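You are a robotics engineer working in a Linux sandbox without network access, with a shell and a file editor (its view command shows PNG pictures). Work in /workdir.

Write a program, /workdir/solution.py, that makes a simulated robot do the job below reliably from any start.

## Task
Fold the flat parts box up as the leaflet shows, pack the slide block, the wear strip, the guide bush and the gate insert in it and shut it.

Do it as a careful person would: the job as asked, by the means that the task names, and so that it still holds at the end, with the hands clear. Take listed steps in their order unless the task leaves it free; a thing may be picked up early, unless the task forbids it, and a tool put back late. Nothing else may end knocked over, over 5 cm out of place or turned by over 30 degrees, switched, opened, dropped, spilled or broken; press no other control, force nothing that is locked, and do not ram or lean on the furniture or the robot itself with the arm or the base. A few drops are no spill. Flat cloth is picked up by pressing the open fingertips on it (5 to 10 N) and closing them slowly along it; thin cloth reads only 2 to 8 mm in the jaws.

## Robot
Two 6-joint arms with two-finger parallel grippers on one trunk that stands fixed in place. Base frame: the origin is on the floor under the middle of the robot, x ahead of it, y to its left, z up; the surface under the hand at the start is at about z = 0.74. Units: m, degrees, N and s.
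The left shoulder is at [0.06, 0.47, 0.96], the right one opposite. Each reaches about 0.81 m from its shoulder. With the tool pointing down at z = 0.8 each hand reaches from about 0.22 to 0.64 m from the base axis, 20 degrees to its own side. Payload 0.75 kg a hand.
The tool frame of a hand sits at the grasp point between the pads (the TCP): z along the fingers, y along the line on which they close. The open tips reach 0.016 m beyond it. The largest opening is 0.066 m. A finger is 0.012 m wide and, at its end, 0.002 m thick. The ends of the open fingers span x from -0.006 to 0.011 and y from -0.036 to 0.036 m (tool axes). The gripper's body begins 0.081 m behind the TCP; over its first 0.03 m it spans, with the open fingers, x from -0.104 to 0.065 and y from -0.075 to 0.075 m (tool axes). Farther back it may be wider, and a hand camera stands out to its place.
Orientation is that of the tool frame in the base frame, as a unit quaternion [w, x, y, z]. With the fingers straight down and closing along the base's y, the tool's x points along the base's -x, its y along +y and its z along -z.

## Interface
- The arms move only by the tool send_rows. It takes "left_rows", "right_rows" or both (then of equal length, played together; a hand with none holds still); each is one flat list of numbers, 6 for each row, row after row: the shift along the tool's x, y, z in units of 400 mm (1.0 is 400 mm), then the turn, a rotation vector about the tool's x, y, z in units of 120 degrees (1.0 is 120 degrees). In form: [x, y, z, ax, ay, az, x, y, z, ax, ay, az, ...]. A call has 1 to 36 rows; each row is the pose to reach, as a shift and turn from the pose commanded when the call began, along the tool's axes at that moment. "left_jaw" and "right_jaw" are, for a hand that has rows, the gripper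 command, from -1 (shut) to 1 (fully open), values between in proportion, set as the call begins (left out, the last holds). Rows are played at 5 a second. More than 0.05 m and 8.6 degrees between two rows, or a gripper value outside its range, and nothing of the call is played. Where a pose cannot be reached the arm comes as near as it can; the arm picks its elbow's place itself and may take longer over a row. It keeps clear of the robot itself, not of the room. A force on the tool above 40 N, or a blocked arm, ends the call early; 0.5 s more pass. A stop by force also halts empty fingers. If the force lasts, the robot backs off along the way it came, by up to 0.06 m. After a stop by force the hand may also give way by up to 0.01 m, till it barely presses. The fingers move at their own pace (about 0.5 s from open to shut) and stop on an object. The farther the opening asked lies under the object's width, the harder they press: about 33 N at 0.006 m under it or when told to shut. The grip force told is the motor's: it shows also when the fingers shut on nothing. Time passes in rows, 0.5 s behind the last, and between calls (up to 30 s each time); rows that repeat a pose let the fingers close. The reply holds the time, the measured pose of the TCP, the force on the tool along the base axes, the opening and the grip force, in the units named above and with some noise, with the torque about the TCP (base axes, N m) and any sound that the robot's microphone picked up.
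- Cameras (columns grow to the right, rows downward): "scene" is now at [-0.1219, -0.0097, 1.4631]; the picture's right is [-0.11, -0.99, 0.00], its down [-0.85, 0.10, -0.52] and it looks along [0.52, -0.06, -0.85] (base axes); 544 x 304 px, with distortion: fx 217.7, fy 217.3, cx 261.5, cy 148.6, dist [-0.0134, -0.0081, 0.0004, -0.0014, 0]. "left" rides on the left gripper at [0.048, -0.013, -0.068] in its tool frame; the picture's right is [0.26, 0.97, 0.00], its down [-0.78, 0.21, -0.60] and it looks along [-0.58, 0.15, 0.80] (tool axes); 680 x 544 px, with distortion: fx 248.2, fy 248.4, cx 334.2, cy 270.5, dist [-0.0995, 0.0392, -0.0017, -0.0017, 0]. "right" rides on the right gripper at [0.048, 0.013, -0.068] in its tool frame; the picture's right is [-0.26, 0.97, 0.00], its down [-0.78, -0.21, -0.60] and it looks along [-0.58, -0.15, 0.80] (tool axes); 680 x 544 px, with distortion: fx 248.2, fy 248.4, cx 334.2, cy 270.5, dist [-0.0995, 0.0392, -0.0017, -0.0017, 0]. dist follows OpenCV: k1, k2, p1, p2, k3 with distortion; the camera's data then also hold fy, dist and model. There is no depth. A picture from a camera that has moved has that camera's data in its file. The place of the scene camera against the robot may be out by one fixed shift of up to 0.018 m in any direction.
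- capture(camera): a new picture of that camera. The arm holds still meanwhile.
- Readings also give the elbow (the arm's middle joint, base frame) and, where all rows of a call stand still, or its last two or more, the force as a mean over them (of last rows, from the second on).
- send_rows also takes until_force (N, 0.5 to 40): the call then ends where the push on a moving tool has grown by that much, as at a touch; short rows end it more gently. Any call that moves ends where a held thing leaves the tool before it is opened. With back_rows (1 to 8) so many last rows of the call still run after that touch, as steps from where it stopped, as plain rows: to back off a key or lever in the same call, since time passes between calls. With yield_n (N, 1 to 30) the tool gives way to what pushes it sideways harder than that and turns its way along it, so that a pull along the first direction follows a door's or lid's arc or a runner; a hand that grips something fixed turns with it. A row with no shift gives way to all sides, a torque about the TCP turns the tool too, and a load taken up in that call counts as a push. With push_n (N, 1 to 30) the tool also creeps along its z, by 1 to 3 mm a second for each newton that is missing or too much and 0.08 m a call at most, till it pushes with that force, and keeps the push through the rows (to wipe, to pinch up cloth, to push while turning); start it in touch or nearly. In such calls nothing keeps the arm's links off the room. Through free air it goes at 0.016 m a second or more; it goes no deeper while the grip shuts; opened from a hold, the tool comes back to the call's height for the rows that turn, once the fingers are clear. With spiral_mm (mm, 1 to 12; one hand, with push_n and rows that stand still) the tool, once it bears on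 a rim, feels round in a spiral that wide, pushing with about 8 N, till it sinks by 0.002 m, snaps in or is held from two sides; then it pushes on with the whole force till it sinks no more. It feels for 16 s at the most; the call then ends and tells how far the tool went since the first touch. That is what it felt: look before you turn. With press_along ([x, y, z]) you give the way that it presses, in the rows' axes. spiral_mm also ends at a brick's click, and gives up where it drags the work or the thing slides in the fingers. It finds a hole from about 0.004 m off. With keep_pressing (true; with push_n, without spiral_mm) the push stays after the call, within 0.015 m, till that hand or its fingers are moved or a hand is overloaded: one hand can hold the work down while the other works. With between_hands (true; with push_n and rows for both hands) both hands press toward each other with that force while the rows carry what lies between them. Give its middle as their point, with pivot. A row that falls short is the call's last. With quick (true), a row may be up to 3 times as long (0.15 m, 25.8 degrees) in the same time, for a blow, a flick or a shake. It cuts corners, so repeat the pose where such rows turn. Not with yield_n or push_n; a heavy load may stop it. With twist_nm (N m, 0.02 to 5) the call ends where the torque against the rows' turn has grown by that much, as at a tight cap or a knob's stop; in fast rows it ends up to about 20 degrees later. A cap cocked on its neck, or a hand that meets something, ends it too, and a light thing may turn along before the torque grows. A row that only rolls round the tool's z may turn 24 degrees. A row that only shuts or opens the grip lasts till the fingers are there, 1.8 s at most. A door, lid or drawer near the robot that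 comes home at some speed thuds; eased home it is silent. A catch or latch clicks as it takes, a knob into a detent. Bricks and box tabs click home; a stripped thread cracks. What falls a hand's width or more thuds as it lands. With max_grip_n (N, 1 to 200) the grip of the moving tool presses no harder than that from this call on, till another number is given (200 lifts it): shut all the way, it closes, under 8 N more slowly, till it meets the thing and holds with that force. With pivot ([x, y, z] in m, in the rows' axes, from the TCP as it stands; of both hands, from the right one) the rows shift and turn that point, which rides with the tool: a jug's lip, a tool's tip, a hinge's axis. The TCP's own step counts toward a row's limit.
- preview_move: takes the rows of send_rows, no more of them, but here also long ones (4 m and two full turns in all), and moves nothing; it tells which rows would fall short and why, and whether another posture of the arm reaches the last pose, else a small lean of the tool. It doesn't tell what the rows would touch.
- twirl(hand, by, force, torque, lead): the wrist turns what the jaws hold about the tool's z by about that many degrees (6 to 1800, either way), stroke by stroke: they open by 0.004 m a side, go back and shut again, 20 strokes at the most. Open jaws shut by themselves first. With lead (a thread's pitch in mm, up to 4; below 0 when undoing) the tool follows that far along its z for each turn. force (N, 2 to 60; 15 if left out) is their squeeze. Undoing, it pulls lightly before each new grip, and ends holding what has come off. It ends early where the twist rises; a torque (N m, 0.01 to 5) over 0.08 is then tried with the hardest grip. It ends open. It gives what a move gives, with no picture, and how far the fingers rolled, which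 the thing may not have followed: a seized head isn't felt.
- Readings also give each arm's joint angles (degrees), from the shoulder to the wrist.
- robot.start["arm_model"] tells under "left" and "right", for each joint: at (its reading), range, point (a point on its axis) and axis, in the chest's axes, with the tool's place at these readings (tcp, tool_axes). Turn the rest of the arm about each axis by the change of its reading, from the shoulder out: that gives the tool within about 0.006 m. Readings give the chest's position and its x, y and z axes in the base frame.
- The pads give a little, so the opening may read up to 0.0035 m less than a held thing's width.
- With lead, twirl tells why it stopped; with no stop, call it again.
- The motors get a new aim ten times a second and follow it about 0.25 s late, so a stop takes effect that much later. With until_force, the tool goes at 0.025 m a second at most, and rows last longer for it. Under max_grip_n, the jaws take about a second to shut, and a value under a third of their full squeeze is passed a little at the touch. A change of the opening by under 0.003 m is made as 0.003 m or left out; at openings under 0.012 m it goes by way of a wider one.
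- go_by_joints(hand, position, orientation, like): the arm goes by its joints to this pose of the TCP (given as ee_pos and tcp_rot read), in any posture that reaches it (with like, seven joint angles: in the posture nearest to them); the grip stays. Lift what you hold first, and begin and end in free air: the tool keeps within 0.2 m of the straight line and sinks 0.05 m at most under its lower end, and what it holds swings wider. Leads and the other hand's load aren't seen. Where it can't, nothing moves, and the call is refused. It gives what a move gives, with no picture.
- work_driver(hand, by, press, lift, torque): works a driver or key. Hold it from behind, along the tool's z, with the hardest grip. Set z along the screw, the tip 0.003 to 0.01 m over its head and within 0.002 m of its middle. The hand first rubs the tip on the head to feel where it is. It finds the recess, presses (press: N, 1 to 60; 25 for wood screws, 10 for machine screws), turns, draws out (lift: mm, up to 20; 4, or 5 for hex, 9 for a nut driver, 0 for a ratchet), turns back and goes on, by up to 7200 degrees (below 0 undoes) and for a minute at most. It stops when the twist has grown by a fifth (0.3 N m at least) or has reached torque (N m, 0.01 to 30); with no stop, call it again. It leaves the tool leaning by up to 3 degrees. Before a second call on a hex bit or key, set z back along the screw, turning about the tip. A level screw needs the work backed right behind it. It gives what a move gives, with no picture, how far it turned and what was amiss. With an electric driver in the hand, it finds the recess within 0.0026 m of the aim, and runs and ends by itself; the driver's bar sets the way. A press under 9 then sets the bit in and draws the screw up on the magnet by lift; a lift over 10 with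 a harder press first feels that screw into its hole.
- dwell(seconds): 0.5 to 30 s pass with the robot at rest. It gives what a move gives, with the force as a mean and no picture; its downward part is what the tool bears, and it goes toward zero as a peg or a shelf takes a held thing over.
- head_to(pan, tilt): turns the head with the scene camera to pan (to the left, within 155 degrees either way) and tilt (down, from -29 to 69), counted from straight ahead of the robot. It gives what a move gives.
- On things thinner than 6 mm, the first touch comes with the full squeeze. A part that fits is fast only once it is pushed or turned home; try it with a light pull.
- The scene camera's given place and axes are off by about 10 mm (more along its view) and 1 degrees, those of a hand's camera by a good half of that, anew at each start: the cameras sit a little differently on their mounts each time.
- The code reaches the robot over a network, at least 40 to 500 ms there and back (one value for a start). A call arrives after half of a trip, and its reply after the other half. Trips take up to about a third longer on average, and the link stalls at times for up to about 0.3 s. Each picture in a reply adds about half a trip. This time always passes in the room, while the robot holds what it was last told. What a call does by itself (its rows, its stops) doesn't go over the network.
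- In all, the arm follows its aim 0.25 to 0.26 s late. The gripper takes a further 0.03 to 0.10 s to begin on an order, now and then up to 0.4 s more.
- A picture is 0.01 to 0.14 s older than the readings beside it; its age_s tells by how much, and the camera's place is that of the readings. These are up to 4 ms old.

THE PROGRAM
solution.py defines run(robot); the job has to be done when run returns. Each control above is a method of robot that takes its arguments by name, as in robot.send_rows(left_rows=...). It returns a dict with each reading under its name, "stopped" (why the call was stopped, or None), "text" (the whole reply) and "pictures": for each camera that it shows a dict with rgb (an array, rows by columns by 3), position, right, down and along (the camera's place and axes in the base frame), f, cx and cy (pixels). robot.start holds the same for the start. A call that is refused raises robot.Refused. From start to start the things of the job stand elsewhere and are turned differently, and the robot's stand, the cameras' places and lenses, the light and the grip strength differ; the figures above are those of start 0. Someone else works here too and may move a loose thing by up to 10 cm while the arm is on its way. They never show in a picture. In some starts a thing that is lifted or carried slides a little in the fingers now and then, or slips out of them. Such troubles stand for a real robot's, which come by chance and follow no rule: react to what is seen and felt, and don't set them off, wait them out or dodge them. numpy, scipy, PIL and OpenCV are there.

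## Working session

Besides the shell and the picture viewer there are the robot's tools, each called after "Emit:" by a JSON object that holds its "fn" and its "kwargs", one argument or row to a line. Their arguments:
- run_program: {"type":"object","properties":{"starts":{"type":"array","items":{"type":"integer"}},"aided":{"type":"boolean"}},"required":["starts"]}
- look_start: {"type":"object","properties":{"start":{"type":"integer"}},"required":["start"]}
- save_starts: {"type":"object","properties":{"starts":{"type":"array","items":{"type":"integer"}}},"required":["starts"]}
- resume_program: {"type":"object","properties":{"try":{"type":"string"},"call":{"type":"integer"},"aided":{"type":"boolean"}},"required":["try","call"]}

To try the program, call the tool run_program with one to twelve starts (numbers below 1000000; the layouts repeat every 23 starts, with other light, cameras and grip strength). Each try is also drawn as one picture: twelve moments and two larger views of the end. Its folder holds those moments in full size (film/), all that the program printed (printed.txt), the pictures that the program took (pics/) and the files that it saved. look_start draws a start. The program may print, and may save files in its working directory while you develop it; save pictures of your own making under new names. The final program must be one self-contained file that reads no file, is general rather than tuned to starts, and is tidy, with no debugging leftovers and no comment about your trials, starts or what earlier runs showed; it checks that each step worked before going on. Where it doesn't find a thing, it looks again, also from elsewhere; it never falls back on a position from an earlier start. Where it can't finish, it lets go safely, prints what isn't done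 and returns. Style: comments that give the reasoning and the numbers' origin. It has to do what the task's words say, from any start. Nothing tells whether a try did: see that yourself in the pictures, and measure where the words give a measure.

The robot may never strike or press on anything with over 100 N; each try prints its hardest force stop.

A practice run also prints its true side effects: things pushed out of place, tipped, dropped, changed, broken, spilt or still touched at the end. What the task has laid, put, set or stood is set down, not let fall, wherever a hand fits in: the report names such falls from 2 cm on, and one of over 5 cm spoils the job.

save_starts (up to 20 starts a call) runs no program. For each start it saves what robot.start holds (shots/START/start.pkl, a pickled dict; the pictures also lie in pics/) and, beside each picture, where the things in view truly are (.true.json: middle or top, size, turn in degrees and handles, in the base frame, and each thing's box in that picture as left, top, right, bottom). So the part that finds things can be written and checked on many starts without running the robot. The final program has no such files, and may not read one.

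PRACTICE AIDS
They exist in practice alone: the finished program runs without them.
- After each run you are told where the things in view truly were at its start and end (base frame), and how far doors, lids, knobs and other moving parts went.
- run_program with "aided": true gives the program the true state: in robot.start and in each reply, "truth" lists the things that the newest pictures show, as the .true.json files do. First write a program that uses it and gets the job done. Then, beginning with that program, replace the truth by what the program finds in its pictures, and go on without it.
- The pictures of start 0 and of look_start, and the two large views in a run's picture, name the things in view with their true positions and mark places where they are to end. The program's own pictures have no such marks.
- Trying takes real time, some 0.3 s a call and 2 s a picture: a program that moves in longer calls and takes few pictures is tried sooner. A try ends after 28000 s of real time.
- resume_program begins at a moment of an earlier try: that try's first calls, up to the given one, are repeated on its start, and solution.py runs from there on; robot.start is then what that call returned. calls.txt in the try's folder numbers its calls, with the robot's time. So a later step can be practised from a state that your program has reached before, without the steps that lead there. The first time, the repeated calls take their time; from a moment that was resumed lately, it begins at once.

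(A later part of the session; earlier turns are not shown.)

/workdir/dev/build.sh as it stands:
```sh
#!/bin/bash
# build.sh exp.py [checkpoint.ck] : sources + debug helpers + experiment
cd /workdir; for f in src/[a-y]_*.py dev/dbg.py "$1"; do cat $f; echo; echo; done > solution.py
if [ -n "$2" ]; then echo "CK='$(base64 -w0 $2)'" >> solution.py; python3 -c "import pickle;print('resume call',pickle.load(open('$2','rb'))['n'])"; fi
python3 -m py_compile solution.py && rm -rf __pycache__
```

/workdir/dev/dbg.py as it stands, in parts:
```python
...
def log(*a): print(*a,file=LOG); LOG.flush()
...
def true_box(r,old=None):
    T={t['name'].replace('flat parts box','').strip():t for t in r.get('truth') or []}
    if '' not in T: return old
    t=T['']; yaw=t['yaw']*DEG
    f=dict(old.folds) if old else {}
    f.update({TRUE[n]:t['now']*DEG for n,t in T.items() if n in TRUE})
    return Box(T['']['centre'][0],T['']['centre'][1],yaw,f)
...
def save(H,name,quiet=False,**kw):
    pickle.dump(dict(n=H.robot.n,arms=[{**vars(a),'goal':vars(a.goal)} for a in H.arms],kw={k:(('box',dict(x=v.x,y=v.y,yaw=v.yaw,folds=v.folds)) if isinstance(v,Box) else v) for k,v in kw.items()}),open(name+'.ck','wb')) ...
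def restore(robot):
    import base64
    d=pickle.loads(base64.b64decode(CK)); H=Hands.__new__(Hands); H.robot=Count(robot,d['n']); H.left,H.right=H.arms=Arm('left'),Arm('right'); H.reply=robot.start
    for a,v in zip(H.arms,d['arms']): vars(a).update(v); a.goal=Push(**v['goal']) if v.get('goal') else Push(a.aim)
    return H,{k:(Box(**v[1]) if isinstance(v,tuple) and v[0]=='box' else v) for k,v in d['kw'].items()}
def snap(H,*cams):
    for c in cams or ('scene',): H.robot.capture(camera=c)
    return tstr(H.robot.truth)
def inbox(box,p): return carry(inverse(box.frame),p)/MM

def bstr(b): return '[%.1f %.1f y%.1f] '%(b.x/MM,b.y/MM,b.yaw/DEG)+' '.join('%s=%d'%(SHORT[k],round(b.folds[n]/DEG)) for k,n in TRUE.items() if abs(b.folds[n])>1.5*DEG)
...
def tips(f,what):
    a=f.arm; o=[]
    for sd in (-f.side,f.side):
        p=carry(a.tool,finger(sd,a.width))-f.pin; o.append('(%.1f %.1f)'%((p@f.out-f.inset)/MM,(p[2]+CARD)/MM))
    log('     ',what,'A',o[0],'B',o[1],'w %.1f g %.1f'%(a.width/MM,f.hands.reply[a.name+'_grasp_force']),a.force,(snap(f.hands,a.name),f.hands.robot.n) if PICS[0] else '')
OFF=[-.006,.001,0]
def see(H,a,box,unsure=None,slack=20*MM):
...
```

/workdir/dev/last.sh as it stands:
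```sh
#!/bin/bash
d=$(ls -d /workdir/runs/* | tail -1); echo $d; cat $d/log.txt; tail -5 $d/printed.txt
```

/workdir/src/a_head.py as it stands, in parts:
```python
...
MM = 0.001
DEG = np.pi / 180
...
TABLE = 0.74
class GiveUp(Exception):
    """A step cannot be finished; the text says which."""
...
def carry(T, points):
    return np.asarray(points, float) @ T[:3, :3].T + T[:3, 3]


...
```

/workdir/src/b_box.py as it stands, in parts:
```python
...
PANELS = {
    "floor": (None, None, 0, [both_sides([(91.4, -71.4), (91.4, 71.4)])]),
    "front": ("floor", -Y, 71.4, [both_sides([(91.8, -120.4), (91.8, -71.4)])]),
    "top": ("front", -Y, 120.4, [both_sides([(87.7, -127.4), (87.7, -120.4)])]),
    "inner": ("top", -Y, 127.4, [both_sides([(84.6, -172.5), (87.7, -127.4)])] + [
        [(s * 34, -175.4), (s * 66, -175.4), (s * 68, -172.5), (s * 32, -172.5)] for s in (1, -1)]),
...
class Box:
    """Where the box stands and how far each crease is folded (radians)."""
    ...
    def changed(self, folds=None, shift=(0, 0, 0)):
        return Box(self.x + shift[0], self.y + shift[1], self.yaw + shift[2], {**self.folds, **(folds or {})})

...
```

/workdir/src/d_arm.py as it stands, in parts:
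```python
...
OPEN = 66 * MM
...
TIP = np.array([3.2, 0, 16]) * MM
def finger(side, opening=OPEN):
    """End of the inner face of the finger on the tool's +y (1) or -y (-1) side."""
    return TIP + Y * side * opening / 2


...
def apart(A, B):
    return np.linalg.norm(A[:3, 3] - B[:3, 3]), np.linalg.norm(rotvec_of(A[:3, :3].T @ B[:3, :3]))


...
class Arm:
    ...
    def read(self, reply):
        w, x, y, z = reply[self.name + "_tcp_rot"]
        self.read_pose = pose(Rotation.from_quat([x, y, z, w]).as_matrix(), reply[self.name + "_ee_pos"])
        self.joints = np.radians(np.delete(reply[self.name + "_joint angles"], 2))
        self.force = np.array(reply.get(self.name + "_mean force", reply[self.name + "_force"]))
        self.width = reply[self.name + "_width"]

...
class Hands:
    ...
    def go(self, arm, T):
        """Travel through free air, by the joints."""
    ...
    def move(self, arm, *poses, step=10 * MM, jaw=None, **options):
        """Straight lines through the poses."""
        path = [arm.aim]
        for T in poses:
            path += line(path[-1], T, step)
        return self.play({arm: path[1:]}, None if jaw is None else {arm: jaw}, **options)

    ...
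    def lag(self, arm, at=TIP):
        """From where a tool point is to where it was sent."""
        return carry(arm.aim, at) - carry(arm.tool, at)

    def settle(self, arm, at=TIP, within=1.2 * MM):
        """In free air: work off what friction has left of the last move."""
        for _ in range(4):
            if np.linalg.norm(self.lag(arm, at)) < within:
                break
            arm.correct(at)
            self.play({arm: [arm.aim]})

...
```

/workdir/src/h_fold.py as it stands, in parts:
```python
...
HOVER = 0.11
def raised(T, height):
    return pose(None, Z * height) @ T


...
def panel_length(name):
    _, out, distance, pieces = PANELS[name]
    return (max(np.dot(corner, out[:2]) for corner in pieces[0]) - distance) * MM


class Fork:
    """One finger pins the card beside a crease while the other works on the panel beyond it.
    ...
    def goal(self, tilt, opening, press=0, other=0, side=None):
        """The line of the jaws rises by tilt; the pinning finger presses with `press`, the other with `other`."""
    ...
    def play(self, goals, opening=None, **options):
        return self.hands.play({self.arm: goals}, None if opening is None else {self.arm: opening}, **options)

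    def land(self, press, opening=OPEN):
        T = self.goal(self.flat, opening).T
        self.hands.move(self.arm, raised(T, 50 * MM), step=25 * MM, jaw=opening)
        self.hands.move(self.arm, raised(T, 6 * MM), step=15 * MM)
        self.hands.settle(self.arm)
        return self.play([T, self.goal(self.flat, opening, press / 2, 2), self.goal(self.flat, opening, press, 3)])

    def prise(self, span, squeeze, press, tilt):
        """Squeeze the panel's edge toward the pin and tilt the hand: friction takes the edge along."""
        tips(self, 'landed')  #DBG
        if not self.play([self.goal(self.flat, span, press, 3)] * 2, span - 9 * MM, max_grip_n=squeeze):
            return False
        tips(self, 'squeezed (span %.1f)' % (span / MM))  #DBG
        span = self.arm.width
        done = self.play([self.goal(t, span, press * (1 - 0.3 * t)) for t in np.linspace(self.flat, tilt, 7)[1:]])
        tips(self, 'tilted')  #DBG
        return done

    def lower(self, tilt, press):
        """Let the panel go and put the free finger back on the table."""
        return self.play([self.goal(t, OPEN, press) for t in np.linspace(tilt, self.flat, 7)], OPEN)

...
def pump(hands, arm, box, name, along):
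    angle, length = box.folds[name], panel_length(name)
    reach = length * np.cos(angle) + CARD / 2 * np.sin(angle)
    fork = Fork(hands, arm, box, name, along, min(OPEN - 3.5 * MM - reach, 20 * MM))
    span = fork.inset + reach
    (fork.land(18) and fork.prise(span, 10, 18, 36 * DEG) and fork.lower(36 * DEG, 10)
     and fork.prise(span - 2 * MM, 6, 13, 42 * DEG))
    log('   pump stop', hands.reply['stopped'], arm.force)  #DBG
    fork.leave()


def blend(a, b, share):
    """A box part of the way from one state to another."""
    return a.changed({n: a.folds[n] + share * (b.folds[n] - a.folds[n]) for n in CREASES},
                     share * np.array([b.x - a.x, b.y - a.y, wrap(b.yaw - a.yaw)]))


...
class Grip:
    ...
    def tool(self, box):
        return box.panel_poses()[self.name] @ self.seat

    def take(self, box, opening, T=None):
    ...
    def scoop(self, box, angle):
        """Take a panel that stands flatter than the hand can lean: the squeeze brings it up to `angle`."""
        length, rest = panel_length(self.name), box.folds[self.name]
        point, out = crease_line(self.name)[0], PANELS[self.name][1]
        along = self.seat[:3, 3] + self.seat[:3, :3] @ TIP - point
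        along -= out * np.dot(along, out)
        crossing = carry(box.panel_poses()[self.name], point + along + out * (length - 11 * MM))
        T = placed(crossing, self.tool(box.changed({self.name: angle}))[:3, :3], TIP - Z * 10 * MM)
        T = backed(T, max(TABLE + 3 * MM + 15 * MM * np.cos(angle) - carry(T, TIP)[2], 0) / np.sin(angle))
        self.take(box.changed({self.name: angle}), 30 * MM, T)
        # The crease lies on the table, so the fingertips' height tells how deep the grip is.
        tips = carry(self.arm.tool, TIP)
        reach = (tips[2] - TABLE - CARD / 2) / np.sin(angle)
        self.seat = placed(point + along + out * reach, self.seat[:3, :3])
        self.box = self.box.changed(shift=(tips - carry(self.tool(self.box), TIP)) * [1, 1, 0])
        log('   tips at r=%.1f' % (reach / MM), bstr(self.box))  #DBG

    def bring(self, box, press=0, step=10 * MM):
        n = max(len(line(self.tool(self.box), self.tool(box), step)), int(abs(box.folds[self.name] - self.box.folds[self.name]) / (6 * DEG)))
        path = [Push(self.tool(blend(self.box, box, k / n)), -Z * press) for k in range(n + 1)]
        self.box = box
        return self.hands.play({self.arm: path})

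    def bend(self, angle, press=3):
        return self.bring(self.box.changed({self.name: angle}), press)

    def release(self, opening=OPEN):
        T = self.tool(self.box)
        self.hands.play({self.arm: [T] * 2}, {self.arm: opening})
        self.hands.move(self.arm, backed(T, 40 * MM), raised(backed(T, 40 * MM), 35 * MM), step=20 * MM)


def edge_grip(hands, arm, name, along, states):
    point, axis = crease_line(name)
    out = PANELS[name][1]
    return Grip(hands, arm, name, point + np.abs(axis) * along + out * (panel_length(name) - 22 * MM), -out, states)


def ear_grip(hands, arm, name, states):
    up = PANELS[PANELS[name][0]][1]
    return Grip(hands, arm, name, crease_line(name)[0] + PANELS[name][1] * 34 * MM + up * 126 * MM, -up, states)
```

Emit:
{"fn": "resume_program", "kwargs": {
  "try": "025_start0",
  "call": 74,
  "aided": true
}}

```text
start 0: the program crashed; ended at 187 s after 55 calls; force stops 0; side effects: none; picture: runs/027_start0/film.png
truly, at the start (base frame, m): flat parts box middle [0.352, -0.146, 0.741], turned -98.0 degrees; slide block middle [0.473, 0.059, 0.761], turned 160.0 degrees; flat parts box inside top [0.354, -0.146, 0.743], turned -98.0 degrees; wear strip middle [0.417, 0.172, 0.76], turned 160.0 degrees; guide bush middle [0.387, 0.091, 0.761], turned 160.0 degrees; gate insert middle [0.503, 0.14, 0.76], turned 160.0 degrees; flat parts box right side middle [0.336, -0.261, 0.741], turned to 0.0 degrees (shut 90.0, open 0.0); flat parts box back wall middle [0.448, -0.159, 0.741], turned to -0.0 degrees (shut 90.0, open 0.0); flat parts box right back ear middle [0.431, -0.274, 0.741], turned to 0.0 degrees (shut 90.0, open 0.0); flat parts box front wall middle [0.257, -0.132, 0.741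], turned to -0.0 degrees (shut 90.0, open 0.0); flat parts box right front ear middle [0.239, -0.247, 0.741], turned to -0.0 degrees (shut 90.0, open 0.0); grey kit board middle [0.449, 0.123, 0.746], turned 160.0 degrees; flat parts box wall top middle [0.23, -0.128, 0.741], turned to -0.0 degrees (shut 90.0, open 0.0); flat parts box left side middle [0.369, -0.031, 0.741], turned to 0.0 degrees (shut 90.0, open 0.0); flat parts box lid middle [0.538, -0.172, 0.741], turned to 0.0 degrees (shut 90.0, open 0.0); flat parts box right lid wing middle [0.526, -0.277, 0.741], turned to 0.0 degrees (shut 90.0, open 0.0)
truly, at the end (base frame, m): flat parts box middle [0.363, -0.288, 0.741], turned -67.0 degrees; slide block middle [0.473, 0.059, 0.761], turned 160.0 degrees; flat parts box inside top [0.365, -0.288, 0.743], turned -67.0 degrees; wear strip middle [0.417, 0.172, 0.76], turned 160.0 degrees; guide bush middle [0.387, 0.091, 0.761], turned 160.0 degrees; gate insert middle [0.503, 0.14, 0.76], turned 160.0 degrees; flat parts box left side middle [0.318, -0.181, 0.742], turned to 0.3 degrees (shut 90.0, open 0.0); flat parts box left back ear middle [0.406, -0.144, 0.742], turned to 0.1 degrees (shut 90.0, open 0.0); flat parts box left front ear middle [0.228, -0.22, 0.742], turned to 0.2 degrees (shut 90.0, open 0.0); flat parts box back wall middle [0.452, -0.251, 0.742], turned to 0.0 degrees (shut 90.0, open 0.0); flat parts box front wall middle [0.275, -0.326, 0.742], turned to 0.0 degrees (shut 90.0, open 0.0); flat parts box wall top middle [0.249, -0.337, 0.742], turned to -0.0 degrees (shut 90.0, open 0.0); flat parts box left lid wing middle [0.497, -0.117, 0.742], turned to 0.0 degrees (shut 90.0, open 0.0); flat parts box inner wall middle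 [0.224, -0.348, 0.742], turned to -0.0 degrees (shut 90.0, open 0.0); flat parts box right side middle [0.402, -0.38, 0.765], turned to 71.9 degrees (shut 90.0, open 0.0); flat parts box lid middle [0.536, -0.215, 0.742], turned to -0.0 degrees (shut 90.0, open 0.0)
truly, parts that move: flat parts box right side turns from 90 (shut) to 0 (open) degrees: 0 at the start, 0 to 137.4 on the way, 71.9 at the end; flat parts box back wall turns from 90 (shut) to 0 (open) degrees: -0 at the start, -0 to 0.2 on the way, 0 at the end; flat parts box right back ear turns from 90 (shut) to 0 (open) degrees: 0 at the start, -2.5 to 0.1 on the way, -1.1 at the end; flat parts box front wall turns from 90 (shut) to 0 (open) degrees: -0 at the start, -0 to 0.2 on the way, 0 at the end; flat parts box right front ear turns from 90 (shut) to 0 (open) degrees: -0 at the start, -2.5 to -0 on the way, -1.1 at the end; flat parts box wall top turns from 90 (shut) to 0 (open) degrees: -0 at the start, -0 to -0 on the way, -0 at the end; flat parts box left side turns from 90 (shut) to 0 (open) degrees: 0 at the start, 0 to 0.3 on the way, 0.3 at the end; flat parts box lid turns from 90 (shut) to 0 (open) degrees: 0 at the start, -0.1 to 0 on the way, -0 at the end
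Traceback (most recent call last):
  File "solution.py", line 1112, in run
    if name=='left side': PICS[0]=True; box=raise_panel(H,a,box,name,0)
                                            ~~~~~~~~~~~^^^^^^^^^^^^^^^^
  File "solution.py", line 1107, in raise_panel
    raise GiveUp(name)
<run_path>.GiveUp: left side
```

```bash
cd /workdir; dev/last.sh | head -40
```

```text
/workdir/runs/027_start0
ease 15.77367738418737
   grip width 8.8 [-7.4 -4.5 12.1] [-1.  -1.5 -1.6]
   tips at r=16.4 [343.1 -162.8 y-98.1] RS=61
[352 -146 741 y-98 t0] RS=36
[352 -146 741 y-98 t0] RS=84 [-9.4 -2.6 26.9]
[357 -269 741 y-65 t0] RS=82 [-12.6   4.3  28.1]
[364 -281 741 y-67 t0] RS=137 RBE=-2 RFE=-2 [-1.5  3.5 21.9] [ -3.5 -17.9  -7.9]
seen [359.5 -287.5 y-67.1] RS=72 fit 0.98 | true [366 -288 741 y-67 t0] RS=72
  ck 92
seen [358.6 -287.5 y-67.2] RS=74 fit 0.95 | true [366 -288 741 y-67 t0] RS=72
  ck 95
      landed A (-13.7 2.1) B (52.3 -0.1) w 66.1 g 0.1 [ 4.1  1.7 25.8] ('[366 -288 741 y-67 t0] RS=72', 99)
      squeezed (span 62.5) A (-13.5 2.3) B (49.0 0.3) w 62.6 g 9.6 [ 2.3  1.1 23.4] ('[366 -288 741 y-67 t0] RS=72', 101)
      tilted A (-13.7 3.1) B (31.8 33.2) w 54.6 g 0.2 [ 1.3  3.7 18.6] ('[366 -288 741 y-67 t0] RS=72', 103)
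      landed A (-13.4 2.5) B (52.6 0.8) w 66.1 g 0.1 [-3.9 -6.4 15.6] ('[366 -288 741 y-67 t0] RS=72', 105)
      squeezed (span 60.5) A (-13.0 2.6) B (49.5 0.5) w 62.6 g 7.4 [ 4.6  4.3 16.4] ('[366 -288 741 y-67 t0] RS=72', 107)
      tilted A (-13.8 3.7) B (25.1 35.6) w 50.4 g 0.1 [3.8 5.2 9.9] ('[365 -288 741 y-67 t0] RS=72', 109)
   pump stop None [3.8 5.2 9.9]
seen [357.4 -287.8 y-66.9] RS=75 fit 0.96 | true [365 -289 741 y-67 t0] RS=72
  ck 113
      landed A (-13.3 2.4) B (52.7 0.3) w 66.1 g 0.0 [ 3.1  0.8 28.3] ('[365 -289 741 y-67 t0] RS=72', 117)
      squeezed (span 62.5) A (-13.5 2.1) B (48.7 0.2) w 62.3 g 9.1 [ 2.   0.  26.2] ('[365 -289 741 y-67 t0] RS=72', 119)
      tilted A (-13.4 3.3) B (31.8 33.0) w 54.2 g 0.2 [ 1.6  4.7 17.8] ('[365 -288 741 y-67 t0] RS=72', 121)
      landed A (-13.6 2.7) B (52.5 1.0) w 66.1 g 0.1 [-4.7 -5.5 16. ] ('[364 -289 741 y-67 t0] RS=72', 123)
      squeezed (span 60.5) A (-13.4 2.6) B (49.1 0.3) w 62.6 g 6.4 [ 2.4  2.5 16. ] ('[364 -288 741 y-67 t0] RS=72', 125)
      tilted A (-13.3 3.7) B (25.4 35.9) w 50.4 g 0.1 [ 1.1  5.  11.8] ('[364 -288 741 y-67 t0] RS=72', 127)
   pump stop None [ 1.1  5.  11.8]
    if name=='left side': PICS[0]=True; box=raise_panel(H,a,box,name,0)
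                                            ~~~~~~~~~~~^^^^^^^^^^^^^^^^
  File "solution.py", line 1107, in raise_panel
    raise GiveUp(name)
<run_path>.GiveUp: left side
```

```bash
cd /workdir; ls runs/027_start0/pics/*.png | tr '\n' ' '; python3 - <<'E'
from PIL import Image
import glob
fs=sorted(glob.glob('/workdir/runs/027_start0/pics/*.png'))[-14:-8]
print(fs)
W=Image.new('RGB',(1500,600))
for k,f in enumerate(fs):
    im=Image.open(f).crop((200,150,533,350)).resize((500,300),Image.LANCZOS); W.paste(im,((k%3)*500,(k//3)*300))
W.save('/tmp/a.png')
E
```

```text
runs/027_start0/pics/097_right.png runs/027_start0/pics/104_right.png runs/027_start0/pics/106_right.png runs/027_start0/pics/108_right.png runs/027_start0/pics/111_right.png runs/027_start0/pics/118_right.png runs/027_start0/pics/121_right.png runs/027_start0/pics/126_right.png runs/027_start0/pics/128_right.png runs/027_start0/pics/130_right.png runs/027_start0/pics/133_right.png runs/027_start0/pics/135_right.png runs/027_start0/pics/137_right.png runs/027_start0/pics/142_right.png runs/027_start0/pics/146_right.png runs/027_start0/pics/148_right.png runs/027_start0/pics/151_right.png runs/027_start0/pics/153_right.png runs/027_start0/pics/155_right.png runs/027_start0/pics/157_right.png ['/workdir/runs/027_start0/pics/121_right.png', '/workdir/runs/027_start0/pics/126_right.png', '/workdir/runs/027_start0/pics/128_right.png', '/workdir/runs/027_start0/pics/130_right.png', '/workdir/runs/027_start0/pics/133_right.png', '/workdir/runs/027_start0/pics/135_right.png']
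```

View /tmp/a.png

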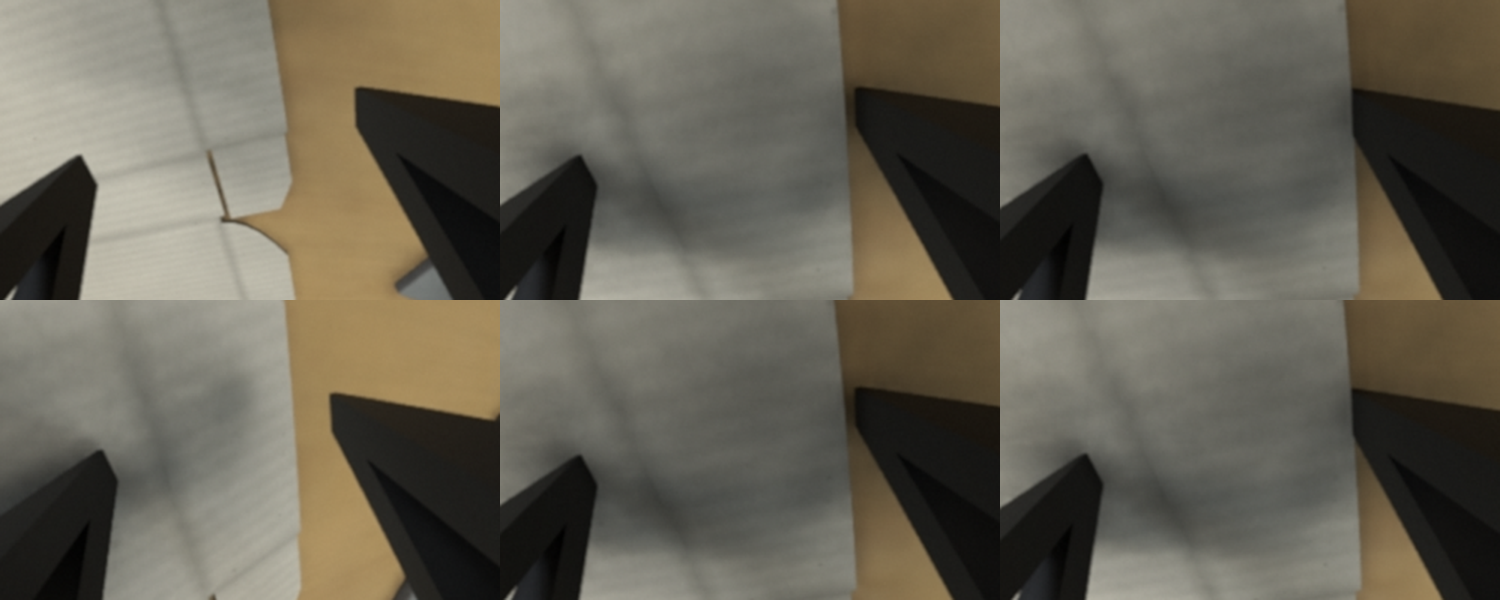

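```bash
cd /workdir; cat > /tmp/exp.py <<'E'
def trial(H,a,box,name,along,squeeze,N,other,pre,bias,inset=13):
    f=Fork(H,a,box,name,along,inset*MM); span=f.inset+panel_length(name); t0=f.flat-pre*DEG
    def G(t,w,n,o=0):
        g=f.goal(t,w,n,o); g.force=g.force-f.out*bias; return g
    T=f.goal(f.flat,OPEN).T
    H.move(a,raised(T,6*MM),step=15*MM,jaw=OPEN,max_grip_n=200); H.settle(a)
    f.play([T,f.goal(t0,OPEN,N/2,other/2),f.goal(t0,OPEN,N,other)])
    f.play([G(t0,span,N,other)]*2,span-9*MM,max_grip_n=squeeze); w=a.width
    p=[carry(a.tool,finger(sd,a.width))[2]-TABLE for sd in(-f.side,f.side)]
    ts=np.linspace(t0,11*DEG,4)[1:]
    f.play([G(t,w,N) for t in ts]); s=snap(H,'right')
    log('sq',squeeze,'N',N,'other',other,'pre',pre,'bias',bias,'-> w %.1f %.1f g %.1f'%(w/MM,a.width/MM,H.reply['right_grasp_force']),np.array(p)/MM,a.force,s)
    f.play([f.goal(t,OPEN,8) for t in np.linspace(11*DEG,f.flat,3)],OPEN)
    H.move(a,raised(T,10*MM))
    t=true_box(H.robot.truth,box); return box.changed(shift=(t.x+OFF[0]-box.x,t.y+OFF[1]-box.y,0))
def run(robot):
    H,kw=restore(robot); box=kw['box']; a=H.right
    OFF[:]=[-.007,.0005,0]
    for p in [(10,18,3,0,0),(16,18,3,0,0),(24,18,3,0,0),(10,18,3,0,6),(10,18,3,3,0),(16,18,3,3,0),(24,18,3,3,0),(16,18,3,3,6),(16,12,3,2,6),(24,12,3,2,0),(24,12,3,4,6),(200,12,3,3,0),(16,8,3,3,4),(10,18,3,0,0)]:
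        box=trial(H,a,box,'left side',0,*p)
E
dev/build.sh /tmp/exp.py runs/027_start0/095.ck
```

```text
resume call 95
```

Emit:
{"fn": "resume_program", "kwargs": {
  "try": "027_start0",
  "call": 95,
  "aided": true
}}

```text
start 0: the program ran to its end; ended at 278 s after 120 calls; force stops 0; side effects: none; picture: runs/028_start0/film.png
truly, at the start (base frame, m): flat parts box middle [0.352, -0.146, 0.741], turned -98.0 degrees; slide block middle [0.473, 0.059, 0.761], turned 160.0 degrees; flat parts box inside top [0.354, -0.146, 0.743], turned -98.0 degrees; wear strip middle [0.417, 0.172, 0.76], turned 160.0 degrees; guide bush middle [0.387, 0.091, 0.761], turned 160.0 degrees; gate insert middle [0.503, 0.14, 0.76], turned 160.0 degrees; flat parts box right side middle [0.336, -0.261, 0.741], turned to 0.0 degrees (shut 90.0, open 0.0); flat parts box back wall middle [0.448, -0.159, 0.741], turned to -0.0 degrees (shut 90.0, open 0.0); flat parts box right back ear middle [0.431, -0.274, 0.741], turned to 0.0 degrees (shut 90.0, open 0.0); flat parts box front wall middle [0.257, -0.132, 0.741], turned to -0.0 degrees (shut 90.0, open 0.0); flat parts box right front ear middle [0.239, -0.247, 0.741], turned to -0.0 degrees (shut 90.0, open 0.0); grey kit board middle [0.449, 0.123, 0.746], turned 160.0 degrees; flat parts box wall top middle [0.23, -0.128, 0.741], turned to -0.0 degrees (shut 90.0, open 0.0); flat parts box left side middle [0.369, -0.031, 0.741], turned to 0.0 degrees (shut 90.0, open 0.0); flat parts box lid middle [0.538, -0.172, 0.741], turned to 0.0 degrees (shut 90.0, open 0.0); flat parts box right lid wing middle [0.526, -0.277, 0.741], turned to 0.0 degrees (shut 90.0, open 0.0)
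truly, at the end (base frame, m): flat parts box middle [0.423, -0.432, 0.741], turned -55.0 degrees; slide block middle [0.473, 0.059, 0.761], turned 160.0 degrees; flat parts box inside top [0.424, -0.431, 0.743], turned -55.0 degrees; wear strip middle [0.417, 0.172, 0.76], turned 160.0 degrees; guide bush middle [0.387, 0.091, 0.761], turned 160.0 degrees; gate insert middle [0.503, 0.14, 0.76], turned 160.0 degrees; flat parts box left side middle [0.356, -0.336, 0.742], turned to 0.4 degrees (shut 90.0, open 0.0); flat parts box left back ear middle [0.435, -0.282, 0.742], turned to 1.2 degrees (shut 90.0, open 0.0); flat parts box left front ear middle [0.276, -0.392, 0.742], turned to 0.3 degrees (shut 90.0, open 0.0); flat parts box back wall middle [0.502, -0.377, 0.741], turned to 0.0 degrees (shut 90.0, open 0.0); flat parts box left lid wing middle [0.519, -0.237, 0.742], turned to 0.1 degrees (shut 90.0, open 0.0); flat parts box front wall middle [0.343, -0.486, 0.742], turned to 0.1 degrees (shut 90.0, open 0.0); flat parts box wall top middle [0.32, -0.502, 0.742], turned to -0.0 degrees (shut 90.0, open 0.0); flat parts box lid middle [0.577, -0.325, 0.742], turned to 0.0 degrees (shut 90.0, open 0.0); flat parts box inner wall middle [0.298, -0.518, 0.742], turned to -0.0 degrees (shut 90.0, open 0.0); flat parts box right side middle [0.479, -0.514, 0.765], turned to 70.8 degrees (shut 90.0, open 0.0)
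truly, parts that move: flat parts box right side turns from 90 (shut) to 0 (open) degrees: 0 at the start, 0 to 137.4 on the way, 70.8 at the end; flat parts box back wall turns from 90 (shut) to 0 (open) degrees: -0 at the start, -0 to 0.2 on the way, 0 at the end; flat parts box right back ear turns from 90 (shut) to 0 (open) degrees: 0 at the start, -2.5 to 0.1 on the way, -1.1 at the end; flat parts box front wall turns from 90 (shut) to 0 (open) degrees: -0 at the start, -0 to 0.7 on the way, 0.1 at the end; flat parts box right front ear turns from 90 (shut) to 0 (open) degrees: -0 at the start, -2.5 to -0 on the way, -1.1 at the end; flat parts box wall top turns from 90 (shut) to 0 (open) degrees: -0 at the start, -0 to -0 on the way, -0 at the end; flat parts box left side turns from 90 (shut) to 0 (open) degrees: 0 at the start, -0.3 to 15.1 on the way, 0.4 at the end; flat parts box lid turns from 90 (shut) to 0 (open) degrees: 0 at the start, -0.1 to 0 on the way, 0 at the end
```

```bash
cd /workdir; dev/last.sh | head -40
```

```text
/workdir/runs/028_start0
sq 10 N 18 other 3 pre 0 bias 0 -> w 62.3 54.9 g 0.1 [2.5 0.6] [ 4.8  2.6 13.1] [366 -287 741 y-67 t0] RS=72
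sq 16 N 18 other 3 pre 0 bias 0 -> w 62.6 53.2 g 0.0 [2.3 0.5] [ 4.2  3.2 12.6] [366 -289 741 y-67 t0] RS=72
sq 24 N 18 other 3 pre 0 bias 0 -> w 61.9 55.6 g 8.4 [2.4 0.6] [ 5.7  8.1 10.1] [368 -292 741 y-67 t0] LS=15 RS=72
sq 10 N 18 other 3 pre 0 bias 6 -> w 61.9 58.4 g 9.0 [ 2.6 -0.4] [-0.3  8.6 19.3] [378 -306 741 y-65 t0] LS=14 RS=72
sq 10 N 18 other 3 pre 3 bias 0 -> w 53.9 52.8 g 0.0 [ 2.9 -0.4] [5.6 9.7 9.2] [376 -306 741 y-65 t0] RS=71
sq 16 N 18 other 3 pre 3 bias 0 -> w 53.9 52.8 g 0.1 [ 2.7 -0.5] [ 3.7  8.8 10.3] [379 -314 741 y-64 t0] RS=71
sq 24 N 18 other 3 pre 3 bias 0 -> w 52.5 51.8 g 0.1 [ 3.2 -0.3] [-0.2  8.1 11.4] [382 -320 741 y-63 t0] RS=71
sq 16 N 18 other 3 pre 3 bias 6 -> w 55.3 53.9 g 0.8 [ 4.3 -0.3] [ 0.7  7.8 15. ] [397 -345 741 y-61 t0] LS=13 RS=71
sq 16 N 12 other 3 pre 2 bias 6 -> w 55.3 52.5 g 0.1 [ 4.4 -0.1] [3.5 7.4 7.8] [407 -367 741 y-58 t0] RS=71
sq 24 N 12 other 3 pre 2 bias 0 -> w 53.2 52.5 g 0.0 [ 3.1 -0.2] [3.4 5.7 4.8] [407 -367 741 y-58 t0] RS=71
sq 24 N 12 other 3 pre 4 bias 6 -> w 54.9 53.6 g 1.4 [ 6.  -0.2] [3.2 6.5 7.1] [421 -400 741 y-56 t0] LS=12 RS=71
sq 200 N 12 other 3 pre 3 bias 0 -> w 53.2 52.8 g 0.0 [ 4.1 -0.2] [3.  3.9 2.5] [418 -401 741 y-56 t0] LS=2 RS=71
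sq 16 N 8 other 3 pre 3 bias 4 -> w 54.9 52.8 g 0.0 [5.2 0. ] [2.6 3.5 3. ] [428 -428 741 y-54 t0] RS=71
sq 10 N 18 other 3 pre 0 bias 0 -> w 55.3 53.2 g 0.0 [3.2 2.2] [-5.9  3.2 13.1] [421 -425 741 y-55 t0] RS=71
```

```bash
cd /workdir
python3 - <<'E'
s=open('src/h_fold.py').read()
a=s.index("    def prise(self"); b=s.index("    def lower(")
s=s[:a]+'''    def prise(self, span, squeeze, press, tilt, shove):
        """Squeeze the panel's edge toward the pin and tilt the hand: friction takes the edge along.

        The hand also shoves inward. Dragged the other way, the blank would load only the pin."""
        if not self.play([self.goal(self.flat, span, press, 3)] * 2, span - 11 * MM, max_grip_n=squeeze):
            return False
        tips(self, 'squeezed (span %.1f)' % (span / MM))  #DBG
        span, goals = self.arm.width, []
        for share in (0, 0.05, 0.13, 0.26, 0.44, 0.62, 0.81, 1):
            angle = self.flat + share * (tilt - self.flat)
            self.pin = self.pin - self.out * shove * 0.25 * MM
            goals.append(self.goal(angle, span, press * (1 - 0.3 * angle), 3 * (share == 0)))
            goals[-1].force -= self.out * shove
        done = self.play(goals)
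        tips(self, 'tilted')  #DBG
        return done

'''+s[b:]
s=s.replace('''    (fork.land(18) and fork.prise(span, 10, 18, 36 * DEG) and fork.lower(36 * DEG, 10)
     and fork.prise(span - 2 * MM, 6, 13, 42 * DEG))''','''    (fork.land(18) and fork.prise(span, 14, 19, 36 * DEG, 4) and fork.lower(36 * DEG, 10)
     and fork.prise(span - 2 * MM, 6, 13, 42 * DEG, 0))''')
a=s.index("        # The crease lies on the table, so"); b=s.index("    def bring(")
s=s[:a]+'''        # The squeeze can bring the panel upright only as the hand rises.
        self.box = self.box.changed(shift=(carry(T, TIP) - carry(self.tool(self.box), TIP)) * [1, 1, 0])
        self.hands.move(self.arm, self.tool(self.box), step=4 * MM)
        log('   risen width %.1f' % (self.arm.width / MM), self.arm.force, self.hands.lag(self.arm) / MM, bstr(self.box))  #DBG

'''+s[b:]
open('src/h_fold.py','w').write(s)
E
cat > /tmp/exp.py <<'E'
def hover(H,a,box,name,along):
    T=raised(Fork(H,a,box,name,along,13*MM).goal(0,OPEN).T,HOVER)
    if apart(a.aim,T)[0]>.025 or apart(a.aim,T)[1]>.1: H.go(a,T)
def raise_panel(H,a,box,name,along):
    for i in range(4):
        hover(H,a,box,name,along)
        box=see(H,a,box,{name:(box.folds[name]-6*DEG,60*DEG)} if i else None,slack=28*MM)
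        if box.folds[name]>24*DEG: return box
        pump(H,a,box,name,along)
    raise GiveUp(name)
def ear(H,a,box,name,press):
    side=PANELS[name][0]; up=box.changed({side:90*DEG}); deep=up.changed({name:160*DEG})
    g=ear_grip(H,a,name,[up,blend(up,deep,.5),deep]); log(name,'ease',g.ease/DEG)
    H.go(a,raised(g.tool(up),.07)); box=see(H,a,box); 
    rest=box.folds[side]; up=box.changed({side:90*DEG})
    T=g.tool(up); T[:3,3]+=(carry(g.tool(box),TIP)-carry(T,TIP))*[1,1,0]/2
    g.take(up,44*MM,T); log(snap(H,'right'))
    for ang in (90,160): g.bend(ang*DEG,press); log(snap(H,'right'),a.force,H.lag(a)/MM)
    g.bend(92*DEG,1); g.release(30*MM)
    return see(H,a,g.box.changed({side:rest}),{name:(30*DEG,110*DEG)})
def run(robot):
    H,kw=restore(robot); box=kw['box']; a=H.right
    name='left side'
    box=raise_panel(H,a,box,name,0)
    g0=box.changed({name:box.folds[name]+27*DEG})
    g=edge_grip(H,a,name,0,[g0,g0.changed({name:90*DEG}),g0.changed({name:135*DEG})]); log('ease',g.ease/DEG)
    g.scoop(box,g0.folds[name]); log(snap(H,'right'))
    g.bend(90*DEG,2); log(snap(H,'right'),a.force)
    g.bend(140*DEG); log(snap(H,'right'),a.force,H.lag(a)/MM)
    g.bend(85*DEG,1); g.bring(Box(.40,-.25,-95*DEG,g.box.folds),1,15*MM); g.bend(76*DEG,0); g.release()
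    box=g.box; hover(H,a,box,name,0); box=see(H,a,box,{name:(30*DEG,90*DEG)})
    for name,press in (('right back ear',4),('right front ear',2),('left front ear',4),('left back ear',6)):
        box=ear(H,a,box,name,press)
E
dev/build.sh /tmp/exp.py runs/027_start0/095.ck
```

```text
resume call 95
```

Emit:
{"fn": "resume_program", "kwargs": {
  "try": "027_start0",
  "call": 95,
  "aided": true
}}

```text
start 0: the program crashed; ended at 226 s after 48 calls; force stops 0; side effects: none; picture: runs/029_start0/film.png
truly, at the start (base frame, m): flat parts box middle [0.352, -0.146, 0.741], turned -98.0 degrees; slide block middle [0.473, 0.059, 0.761], turned 160.0 degrees; flat parts box inside top [0.354, -0.146, 0.743], turned -98.0 degrees; wear strip middle [0.417, 0.172, 0.76], turned 160.0 degrees; guide bush middle [0.387, 0.091, 0.761], turned 160.0 degrees; gate insert middle [0.503, 0.14, 0.76], turned 160.0 degrees; flat parts box right side middle [0.336, -0.261, 0.741], turned to 0.0 degrees (shut 90.0, open 0.0); flat parts box back wall middle [0.448, -0.159, 0.741], turned to -0.0 degrees (shut 90.0, open 0.0); flat parts box right back ear middle [0.431, -0.274, 0.741], turned to 0.0 degrees (shut 90.0, open 0.0); flat parts box front wall middle [0.257, -0.132, 0.741], turned to -0.0 degrees (shut 90.0, open 0.0); flat parts box right front ear middle [0.239, -0.247, 0.741], turned to -0.0 degrees (shut 90.0, open 0.0); grey kit board middle [0.449, 0.123, 0.746], turned 160.0 degrees; flat parts box wall top middle [0.23, -0.128, 0.741], turned to -0.0 degrees (shut 90.0, open 0.0); flat parts box left side middle [0.369, -0.031, 0.741], turned to 0.0 degrees (shut 90.0, open 0.0); flat parts box lid middle [0.538, -0.172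, 0.741], turned to 0.0 degrees (shut 90.0, open 0.0); flat parts box right lid wing middle [0.526, -0.277, 0.741], turned to 0.0 degrees (shut 90.0, open 0.0)
truly, at the end (base frame, m): flat parts box middle [0.417, -0.33, 0.742], turned -48.0 degrees; slide block middle [0.473, 0.059, 0.761], turned 160.0 degrees; flat parts box inside top [0.418, -0.329, 0.743], turned -48.0 degrees; wear strip middle [0.417, 0.172, 0.76], turned 160.0 degrees; guide bush middle [0.387, 0.091, 0.761], turned 160.0 degrees; gate insert middle [0.503, 0.14, 0.76], turned 160.0 degrees; flat parts box left side middle [0.342, -0.245, 0.752], turned to 24.8 degrees (shut 90.0, open 0.0); flat parts box left back ear middle [0.413, -0.182, 0.752], turned to 0.3 degrees (shut 90.0, open 0.0); flat parts box left front ear middle [0.269, -0.31, 0.752], turned to 0.2 degrees (shut 90.0, open 0.0); flat parts box back wall middle [0.489, -0.266, 0.742], turned to -0.0 degrees (shut 90.0, open 0.0); flat parts box front wall middle [0.345, -0.394, 0.742], turned to 0.4 degrees (shut 90.0, open 0.0); flat parts box wall top middle [0.324, -0.413, 0.742], turned to -0.0 degrees (shut 90.0, open 0.0); flat parts box left lid wing middle [0.49, -0.125, 0.742], turned to 0.1 degrees (shut 90.0, open 0.0); flat parts box inner wall middle [0.303, -0.431, 0.742], turned to -0.0 degrees (shut 90.0, open 0.0); flat parts box right side middle [0.483, -0.405, 0.765], turned to 70.7 degrees (shut 90.0, open 0.0); flat parts box lid middle [0.557, -0.206, 0.742], turned to 0.0 degrees (shut 90.0, open 0.0)
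truly, parts that move: flat parts box right side turns from 90 (shut) to 0 (open) degrees: 0 at the start, 0 to 72.3 on the way, 70.7 at the end; flat parts box back wall turns from 90 (shut) to 0 (open) degrees: -0 at the start, -0 to 0.1 on the way, -0 at the end; flat parts box right back ear turns from 90 (shut) to 0 (open) degrees: 0 at the start, 0 to 0 on the way, 0 at the end; flat parts box front wall turns from 90 (shut) to 0 (open) degrees: -0 at the start, -0 to 0.5 on the way, 0.4 at the end; flat parts box right front ear turns from 90 (shut) to 0 (open) degrees: -0 at the start, -0 to -0 on the way, -0 at the end; flat parts box wall top turns from 90 (shut) to 0 (open) degrees: -0 at the start, -0 to -0 on the way, -0 at the end; flat parts box left side turns from 90 (shut) to 0 (open) degrees: 0 at the start, 0 to 57.9 on the way, 24.8 at the end; flat parts box lid turns from 90 (shut) to 0 (open) degrees: 0 at the start, -0.1 to 0 on the way, 0 at the end
Traceback (most recent call last):
  File "solution.py", line 1125, in run
    box=raise_panel(H,a,box,name,0)
  File "solution.py", line 1111, in raise_panel
    raise GiveUp(name)
<run_path>.GiveUp: left side
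```

```bash
cd /workdir; dev/last.sh | head -70
```

```text
/workdir/runs/029_start0
seen [358.4 -287.5 y-67.2] RS=75 fit 0.96 | true [366 -288 741 y-67 t0] RS=72
  ck 97
      squeezed (span 62.5) A (-14.3 2.2) B (49.0 0.0) w 63.3 g 12.4 [ 3.6  2.1 25.3] 
      tilted A (-17.8 3.2) B (23.4 28.8) w 48.6 g 0.0 [ 0.3  9.6 19.9] 
      squeezed (span 60.5) A (-16.6 2.4) B (43.5 0.3) w 60.2 g 13.1 [ 1.3 -2.  17.4] 
      tilted A (-16.3 3.6) B (21.7 35.0) w 49.3 g 0.0 [-0.9  1.5 12.5] 
   pump stop None [-0.9  1.5 12.5]
seen [368.1 -297.0 y-63.2] RS=75 fit 0.96 | true [375 -298 741 y-63 t0] RS=72
  ck 109
      squeezed (span 62.5) A (-13.5 2.3) B (49.0 0.4) w 62.6 g 11.7 [ 4.   0.7 26.9] 
      tilted A (-21.2 3.2) B (20.1 28.6) w 48.6 g 0.0 [-4.4  7.4 22. ] 
      squeezed (span 60.5) A (-17.6 2.4) B (41.5 0.2) w 59.2 g 4.3 [ 5.9  1.5 18.2] 
      tilted A (-16.3 3.7) B (21.6 35.1) w 49.3 g 0.1 [-1.9  0.9 14. ] 
   pump stop None [-1.9  0.9 14. ]
seen [380.6 -306.8 y-58.7] RS=75 LS=3 fit 0.96 | true [387 -308 741 y-59 t0] LS=2 RS=71
  ck 121
      squeezed (span 62.5) A (-13.0 2.3) B (48.6 0.5) w 61.6 g 12.0 [ 4.1  2.1 28.8] 
      tilted A (-22.2 3.4) B (19.2 28.6) w 48.6 g 0.0 [-7.6  5.9 22.6] 
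      squeezed (span 60.5) A (-18.6 2.4) B (39.1 0.2) w 57.7 g 7.2 [ 2.8 -2.8 21.9] 
      tilted A (-18.1 3.7) B (21.2 35.8) w 50.8 g 0.0 [-3.   0.2 15.3] 
   pump stop None [-3.   0.2 15.3]
seen [394.6 -318.1 y-53.5] RS=74 LS=6 fit 0.96 | true [401 -319 741 y-54 t0] LS=4 RS=71
  ck 133
      squeezed (span 62.5) A (-12.7 2.7) B (48.5 0.8) w 61.2 g 12.6 [ 4.8  1.3 23.9] 
      tilted A (-20.1 3.3) B (24.8 30.8) w 52.8 g 1.4 [-9.5  6.7 26.1] 
      squeezed (span 60.5) A (-17.1 2.5) B (38.8 0.4) w 56.0 g 2.1 [ 3.6 -2.5 23.9] 
      tilted A (-14.2 3.6) B (22.9 33.9) w 47.9 g 0.1 [-4.9  1.2 16.2] 
   pump stop None [-4.9  1.2 16.2]
  File "solution.py", line 1125, in run
    box=raise_panel(H,a,box,name,0)
  File "solution.py", line 1111, in raise_panel
    raise GiveUp(name)
<run_path>.GiveUp: left side
```

```bash
cd /workdir; cat > /tmp/exp.py <<'E'
def state(H,a,f):
    snap(H,'right'); t=true_box(H.robot.truth,Box(0,0,0)).changed(shift=OFF)
    A,B=[inbox(t,carry(a.tool,finger(sd,a.width))) for sd in(-f.side,f.side)]
    log('   LS %.1f tilt %.1f w %.1f g %.1f'%(t.folds['left side']/DEG,np.arcsin(a.tool[:3,2]@f.out)/DEG,a.width/MM,H.reply['right_grasp_force']),'A',A,'B',B,bstr(t)[:22],a.force); return t
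def trial(H,a,box,name,squeeze,N,bias,under,tilts):
    log('trial',squeeze,N,bias,under)
    f=Fork(H,a,box,name,0,13*MM); span=f.inset+panel_length(name); t0=f.flat
    def G(t,w,n,o=0):
        g=f.goal(t,w,n,o); g.force=g.force-f.out*bias; return g
    T=f.goal(f.flat,OPEN).T
    H.move(a,raised(T,6*MM),step=15*MM,jaw=OPEN,max_grip_n=200); H.settle(a)
    f.play([T,f.goal(t0,OPEN,N/2,1.5),f.goal(t0,OPEN,N,3)])
    f.play([G(t0,span,N,3)]*2,span-under*MM,max_grip_n=squeeze); w=a.width; state(H,a,f)
    for t in tilts:
        f.play([G(t*DEG,w,N)]); b=state(H,a,f)
        if H.reply['right_grasp_force']<.5: break
    f.play([f.goal(t,OPEN,8) for t in np.linspace(t*DEG,f.flat,4)],OPEN)
    H.move(a,raised(T,10*MM)); snap(H,'right')
    return true_box(H.robot.truth,box).changed(shift=OFF)
def run(robot):
    H,kw=restore(robot); box=kw['box']; a=H.right
    OFF[:]=[-.007,.0005,0]
    box=trial(H,a,box,'left side',14,19,4,11,[2,6,6,6,6,6,9,12])
    box=trial(H,a,box,'left side',10,19,6,20,[2,6,6,6,9,12,16,20,24,28,32])
E
dev/build.sh /tmp/exp.py runs/027_start0/095.ck
```

```text
resume call 95
```

Emit:
{"fn": "resume_program", "kwargs": {
  "try": "027_start0",
  "call": 95,
  "aided": true
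}}

```text
start 0: the program crashed; ended at 193 s after 55 calls; force stops 0; side effects: rb is still touched; rb left side is still touched; picture: runs/030_start0/film.png
truly, at the start (base frame, m): flat parts box middle [0.352, -0.146, 0.741], turned -98.0 degrees; slide block middle [0.473, 0.059, 0.761], turned 160.0 degrees; flat parts box inside top [0.354, -0.146, 0.743], turned -98.0 degrees; wear strip middle [0.417, 0.172, 0.76], turned 160.0 degrees; guide bush middle [0.387, 0.091, 0.761], turned 160.0 degrees; gate insert middle [0.503, 0.14, 0.76], turned 160.0 degrees; flat parts box right side middle [0.336, -0.261, 0.741], turned to 0.0 degrees (shut 90.0, open 0.0); flat parts box back wall middle [0.448, -0.159, 0.741], turned to -0.0 degrees (shut 90.0, open 0.0); flat parts box right back ear middle [0.431, -0.274, 0.741], turned to 0.0 degrees (shut 90.0, open 0.0); flat parts box front wall middle [0.257, -0.132, 0.741], turned to -0.0 degrees (shut 90.0, open 0.0); flat parts box right front ear middle [0.239, -0.247, 0.741], turned to -0.0 degrees (shut 90.0, open 0.0); grey kit board middle [0.449, 0.123, 0.746], turned 160.0 degrees; flat parts box wall top middle [0.23, -0.128, 0.741], turned to -0.0 degrees (shut 90.0, open 0.0); flat parts box left side middle [0.369, -0.031, 0.741], turned to 0.0 degrees (shut 90.0, open 0.0); flat parts box lid middle [0.538, -0.172, 0.741], turned to 0.0 degrees (shut 90.0, open 0.0); flat parts box right lid wing middle [0.526, -0.277, 0.741], turned to 0.0 degrees (shut 90.0, open 0.0)
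truly, at the end (base frame, m): flat parts box middle [0.385, -0.31, 0.741], turned -62.0 degrees; slide block middle [0.473, 0.059, 0.761], turned 160.0 degrees; flat parts box inside top [0.387, -0.309, 0.743], turned -62.0 degrees; wear strip middle [0.417, 0.172, 0.76], turned 160.0 degrees; guide bush middle [0.387, 0.091, 0.761], turned 160.0 degrees; gate insert middle [0.503, 0.14, 0.76], turned 160.0 degrees; flat parts box left side middle [0.332, -0.212, 0.756], turned to 35.9 degrees (shut 90.0, open 0.0); flat parts box left back ear middle [0.417, -0.167, 0.756], turned to 0.2 degrees (shut 90.0, open 0.0); flat parts box left front ear middle [0.247, -0.259, 0.756], turned to 0.3 degrees (shut 90.0, open 0.0); flat parts box back wall middle [0.47, -0.264, 0.741], turned to 0.1 degrees (shut 90.0, open 0.0); flat parts box front wall middle [0.301, -0.356, 0.742], turned to 0.4 degrees (shut 90.0, open 0.0); flat parts box wall top middle [0.276, -0.369, 0.742], turned to -0.0 degrees (shut 90.0, open 0.0); flat parts box inner wall middle [0.252, -0.382, 0.742], turned to -0.0 degrees (shut 90.0, open 0.0); flat parts box left lid wing middle [0.503, -0.127, 0.742], turned to 0.1 degrees (shut 90.0, open 0.0); flat parts box right side middle [0.433, -0.398, 0.765], turned to 71.5 degrees (shut 90.0, open 0.0); flat parts box lid middle [0.55, -0.221, 0.742], turned to -0.1 degrees (shut 90.0, open 0.0)
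truly, parts that move: flat parts box right side turns from 90 (shut) to 0 (open) degrees: 0 at the start, 0 to 72.3 on the way, 71.5 at the end; flat parts box back wall turns from 90 (shut) to 0 (open) degrees: -0 at the start, -0 to 0.1 on the way, 0.1 at the end; flat parts box right back ear turns from 90 (shut) to 0 (open) degrees: 0 at the start, 0 to 0 on the way, 0 at the end; flat parts box front wall turns from 90 (shut) to 0 (open) degrees: -0 at the start, -0 to 0.6 on the way, 0.4 at the end; flat parts box right front ear turns from 90 (shut) to 0 (open) degrees: -0 at the start, -0 to -0 on the way, -0 at the end; flat parts box wall top turns from 90 (shut) to 0 (open) degrees: -0 at the start, -0 to -0 on the way, -0 at the end; flat parts box left side turns from 90 (shut) to 0 (open) degrees: 0 at the start, 0 to 35.9 on the way, 35.9 at the end; flat parts box lid turns from 90 (shut) to 0 (open) degrees: 0 at the start, -0.1 to 0 on the way, -0.1 at the end
Traceback (most recent call last):
  File "solution.py", line 1125, in run
    box=trial(H,a,box,'left side',10,19,6,20,[2,6,6,6,9,12,16,20,24,28,32])
  File "solution.py", line 1118, in trial
    f.play([f.goal(t,OPEN,8) for t in np.linspace(t*DEG,f.flat,4)],OPEN)
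    ~~~~~~^^^^^^^^^^^^^^^^^^^^^^^^^^^^^^^^^^^^^^^^^^^^^^^^^^^^^^^^^^^^^^
  File "solution.py", line 897, in play
    return self.hands.play({self.arm: goals}, None if opening is None else {self.arm: opening}, **options)
           ~~~~~~~~~~~~~~~^^^^^^^^^^^^^^^^^^^^^^^^^^^^^^^^^^^^^^^^^^^^^^^^^^^^^^^^^^^^^^^^^^^^^^^^^^^^^^^^
  File "solution.py", line 514, in play
    self.take(self.robot.send_rows(**call))
              ~~~~~~~~~~~~~~~~~~~~^^^^^^^^
  File "solution.py", line 1048, in g
    r=f(**kw); s.n+=1
Refused: row 2 steps farther than a row can; nothing moved
```

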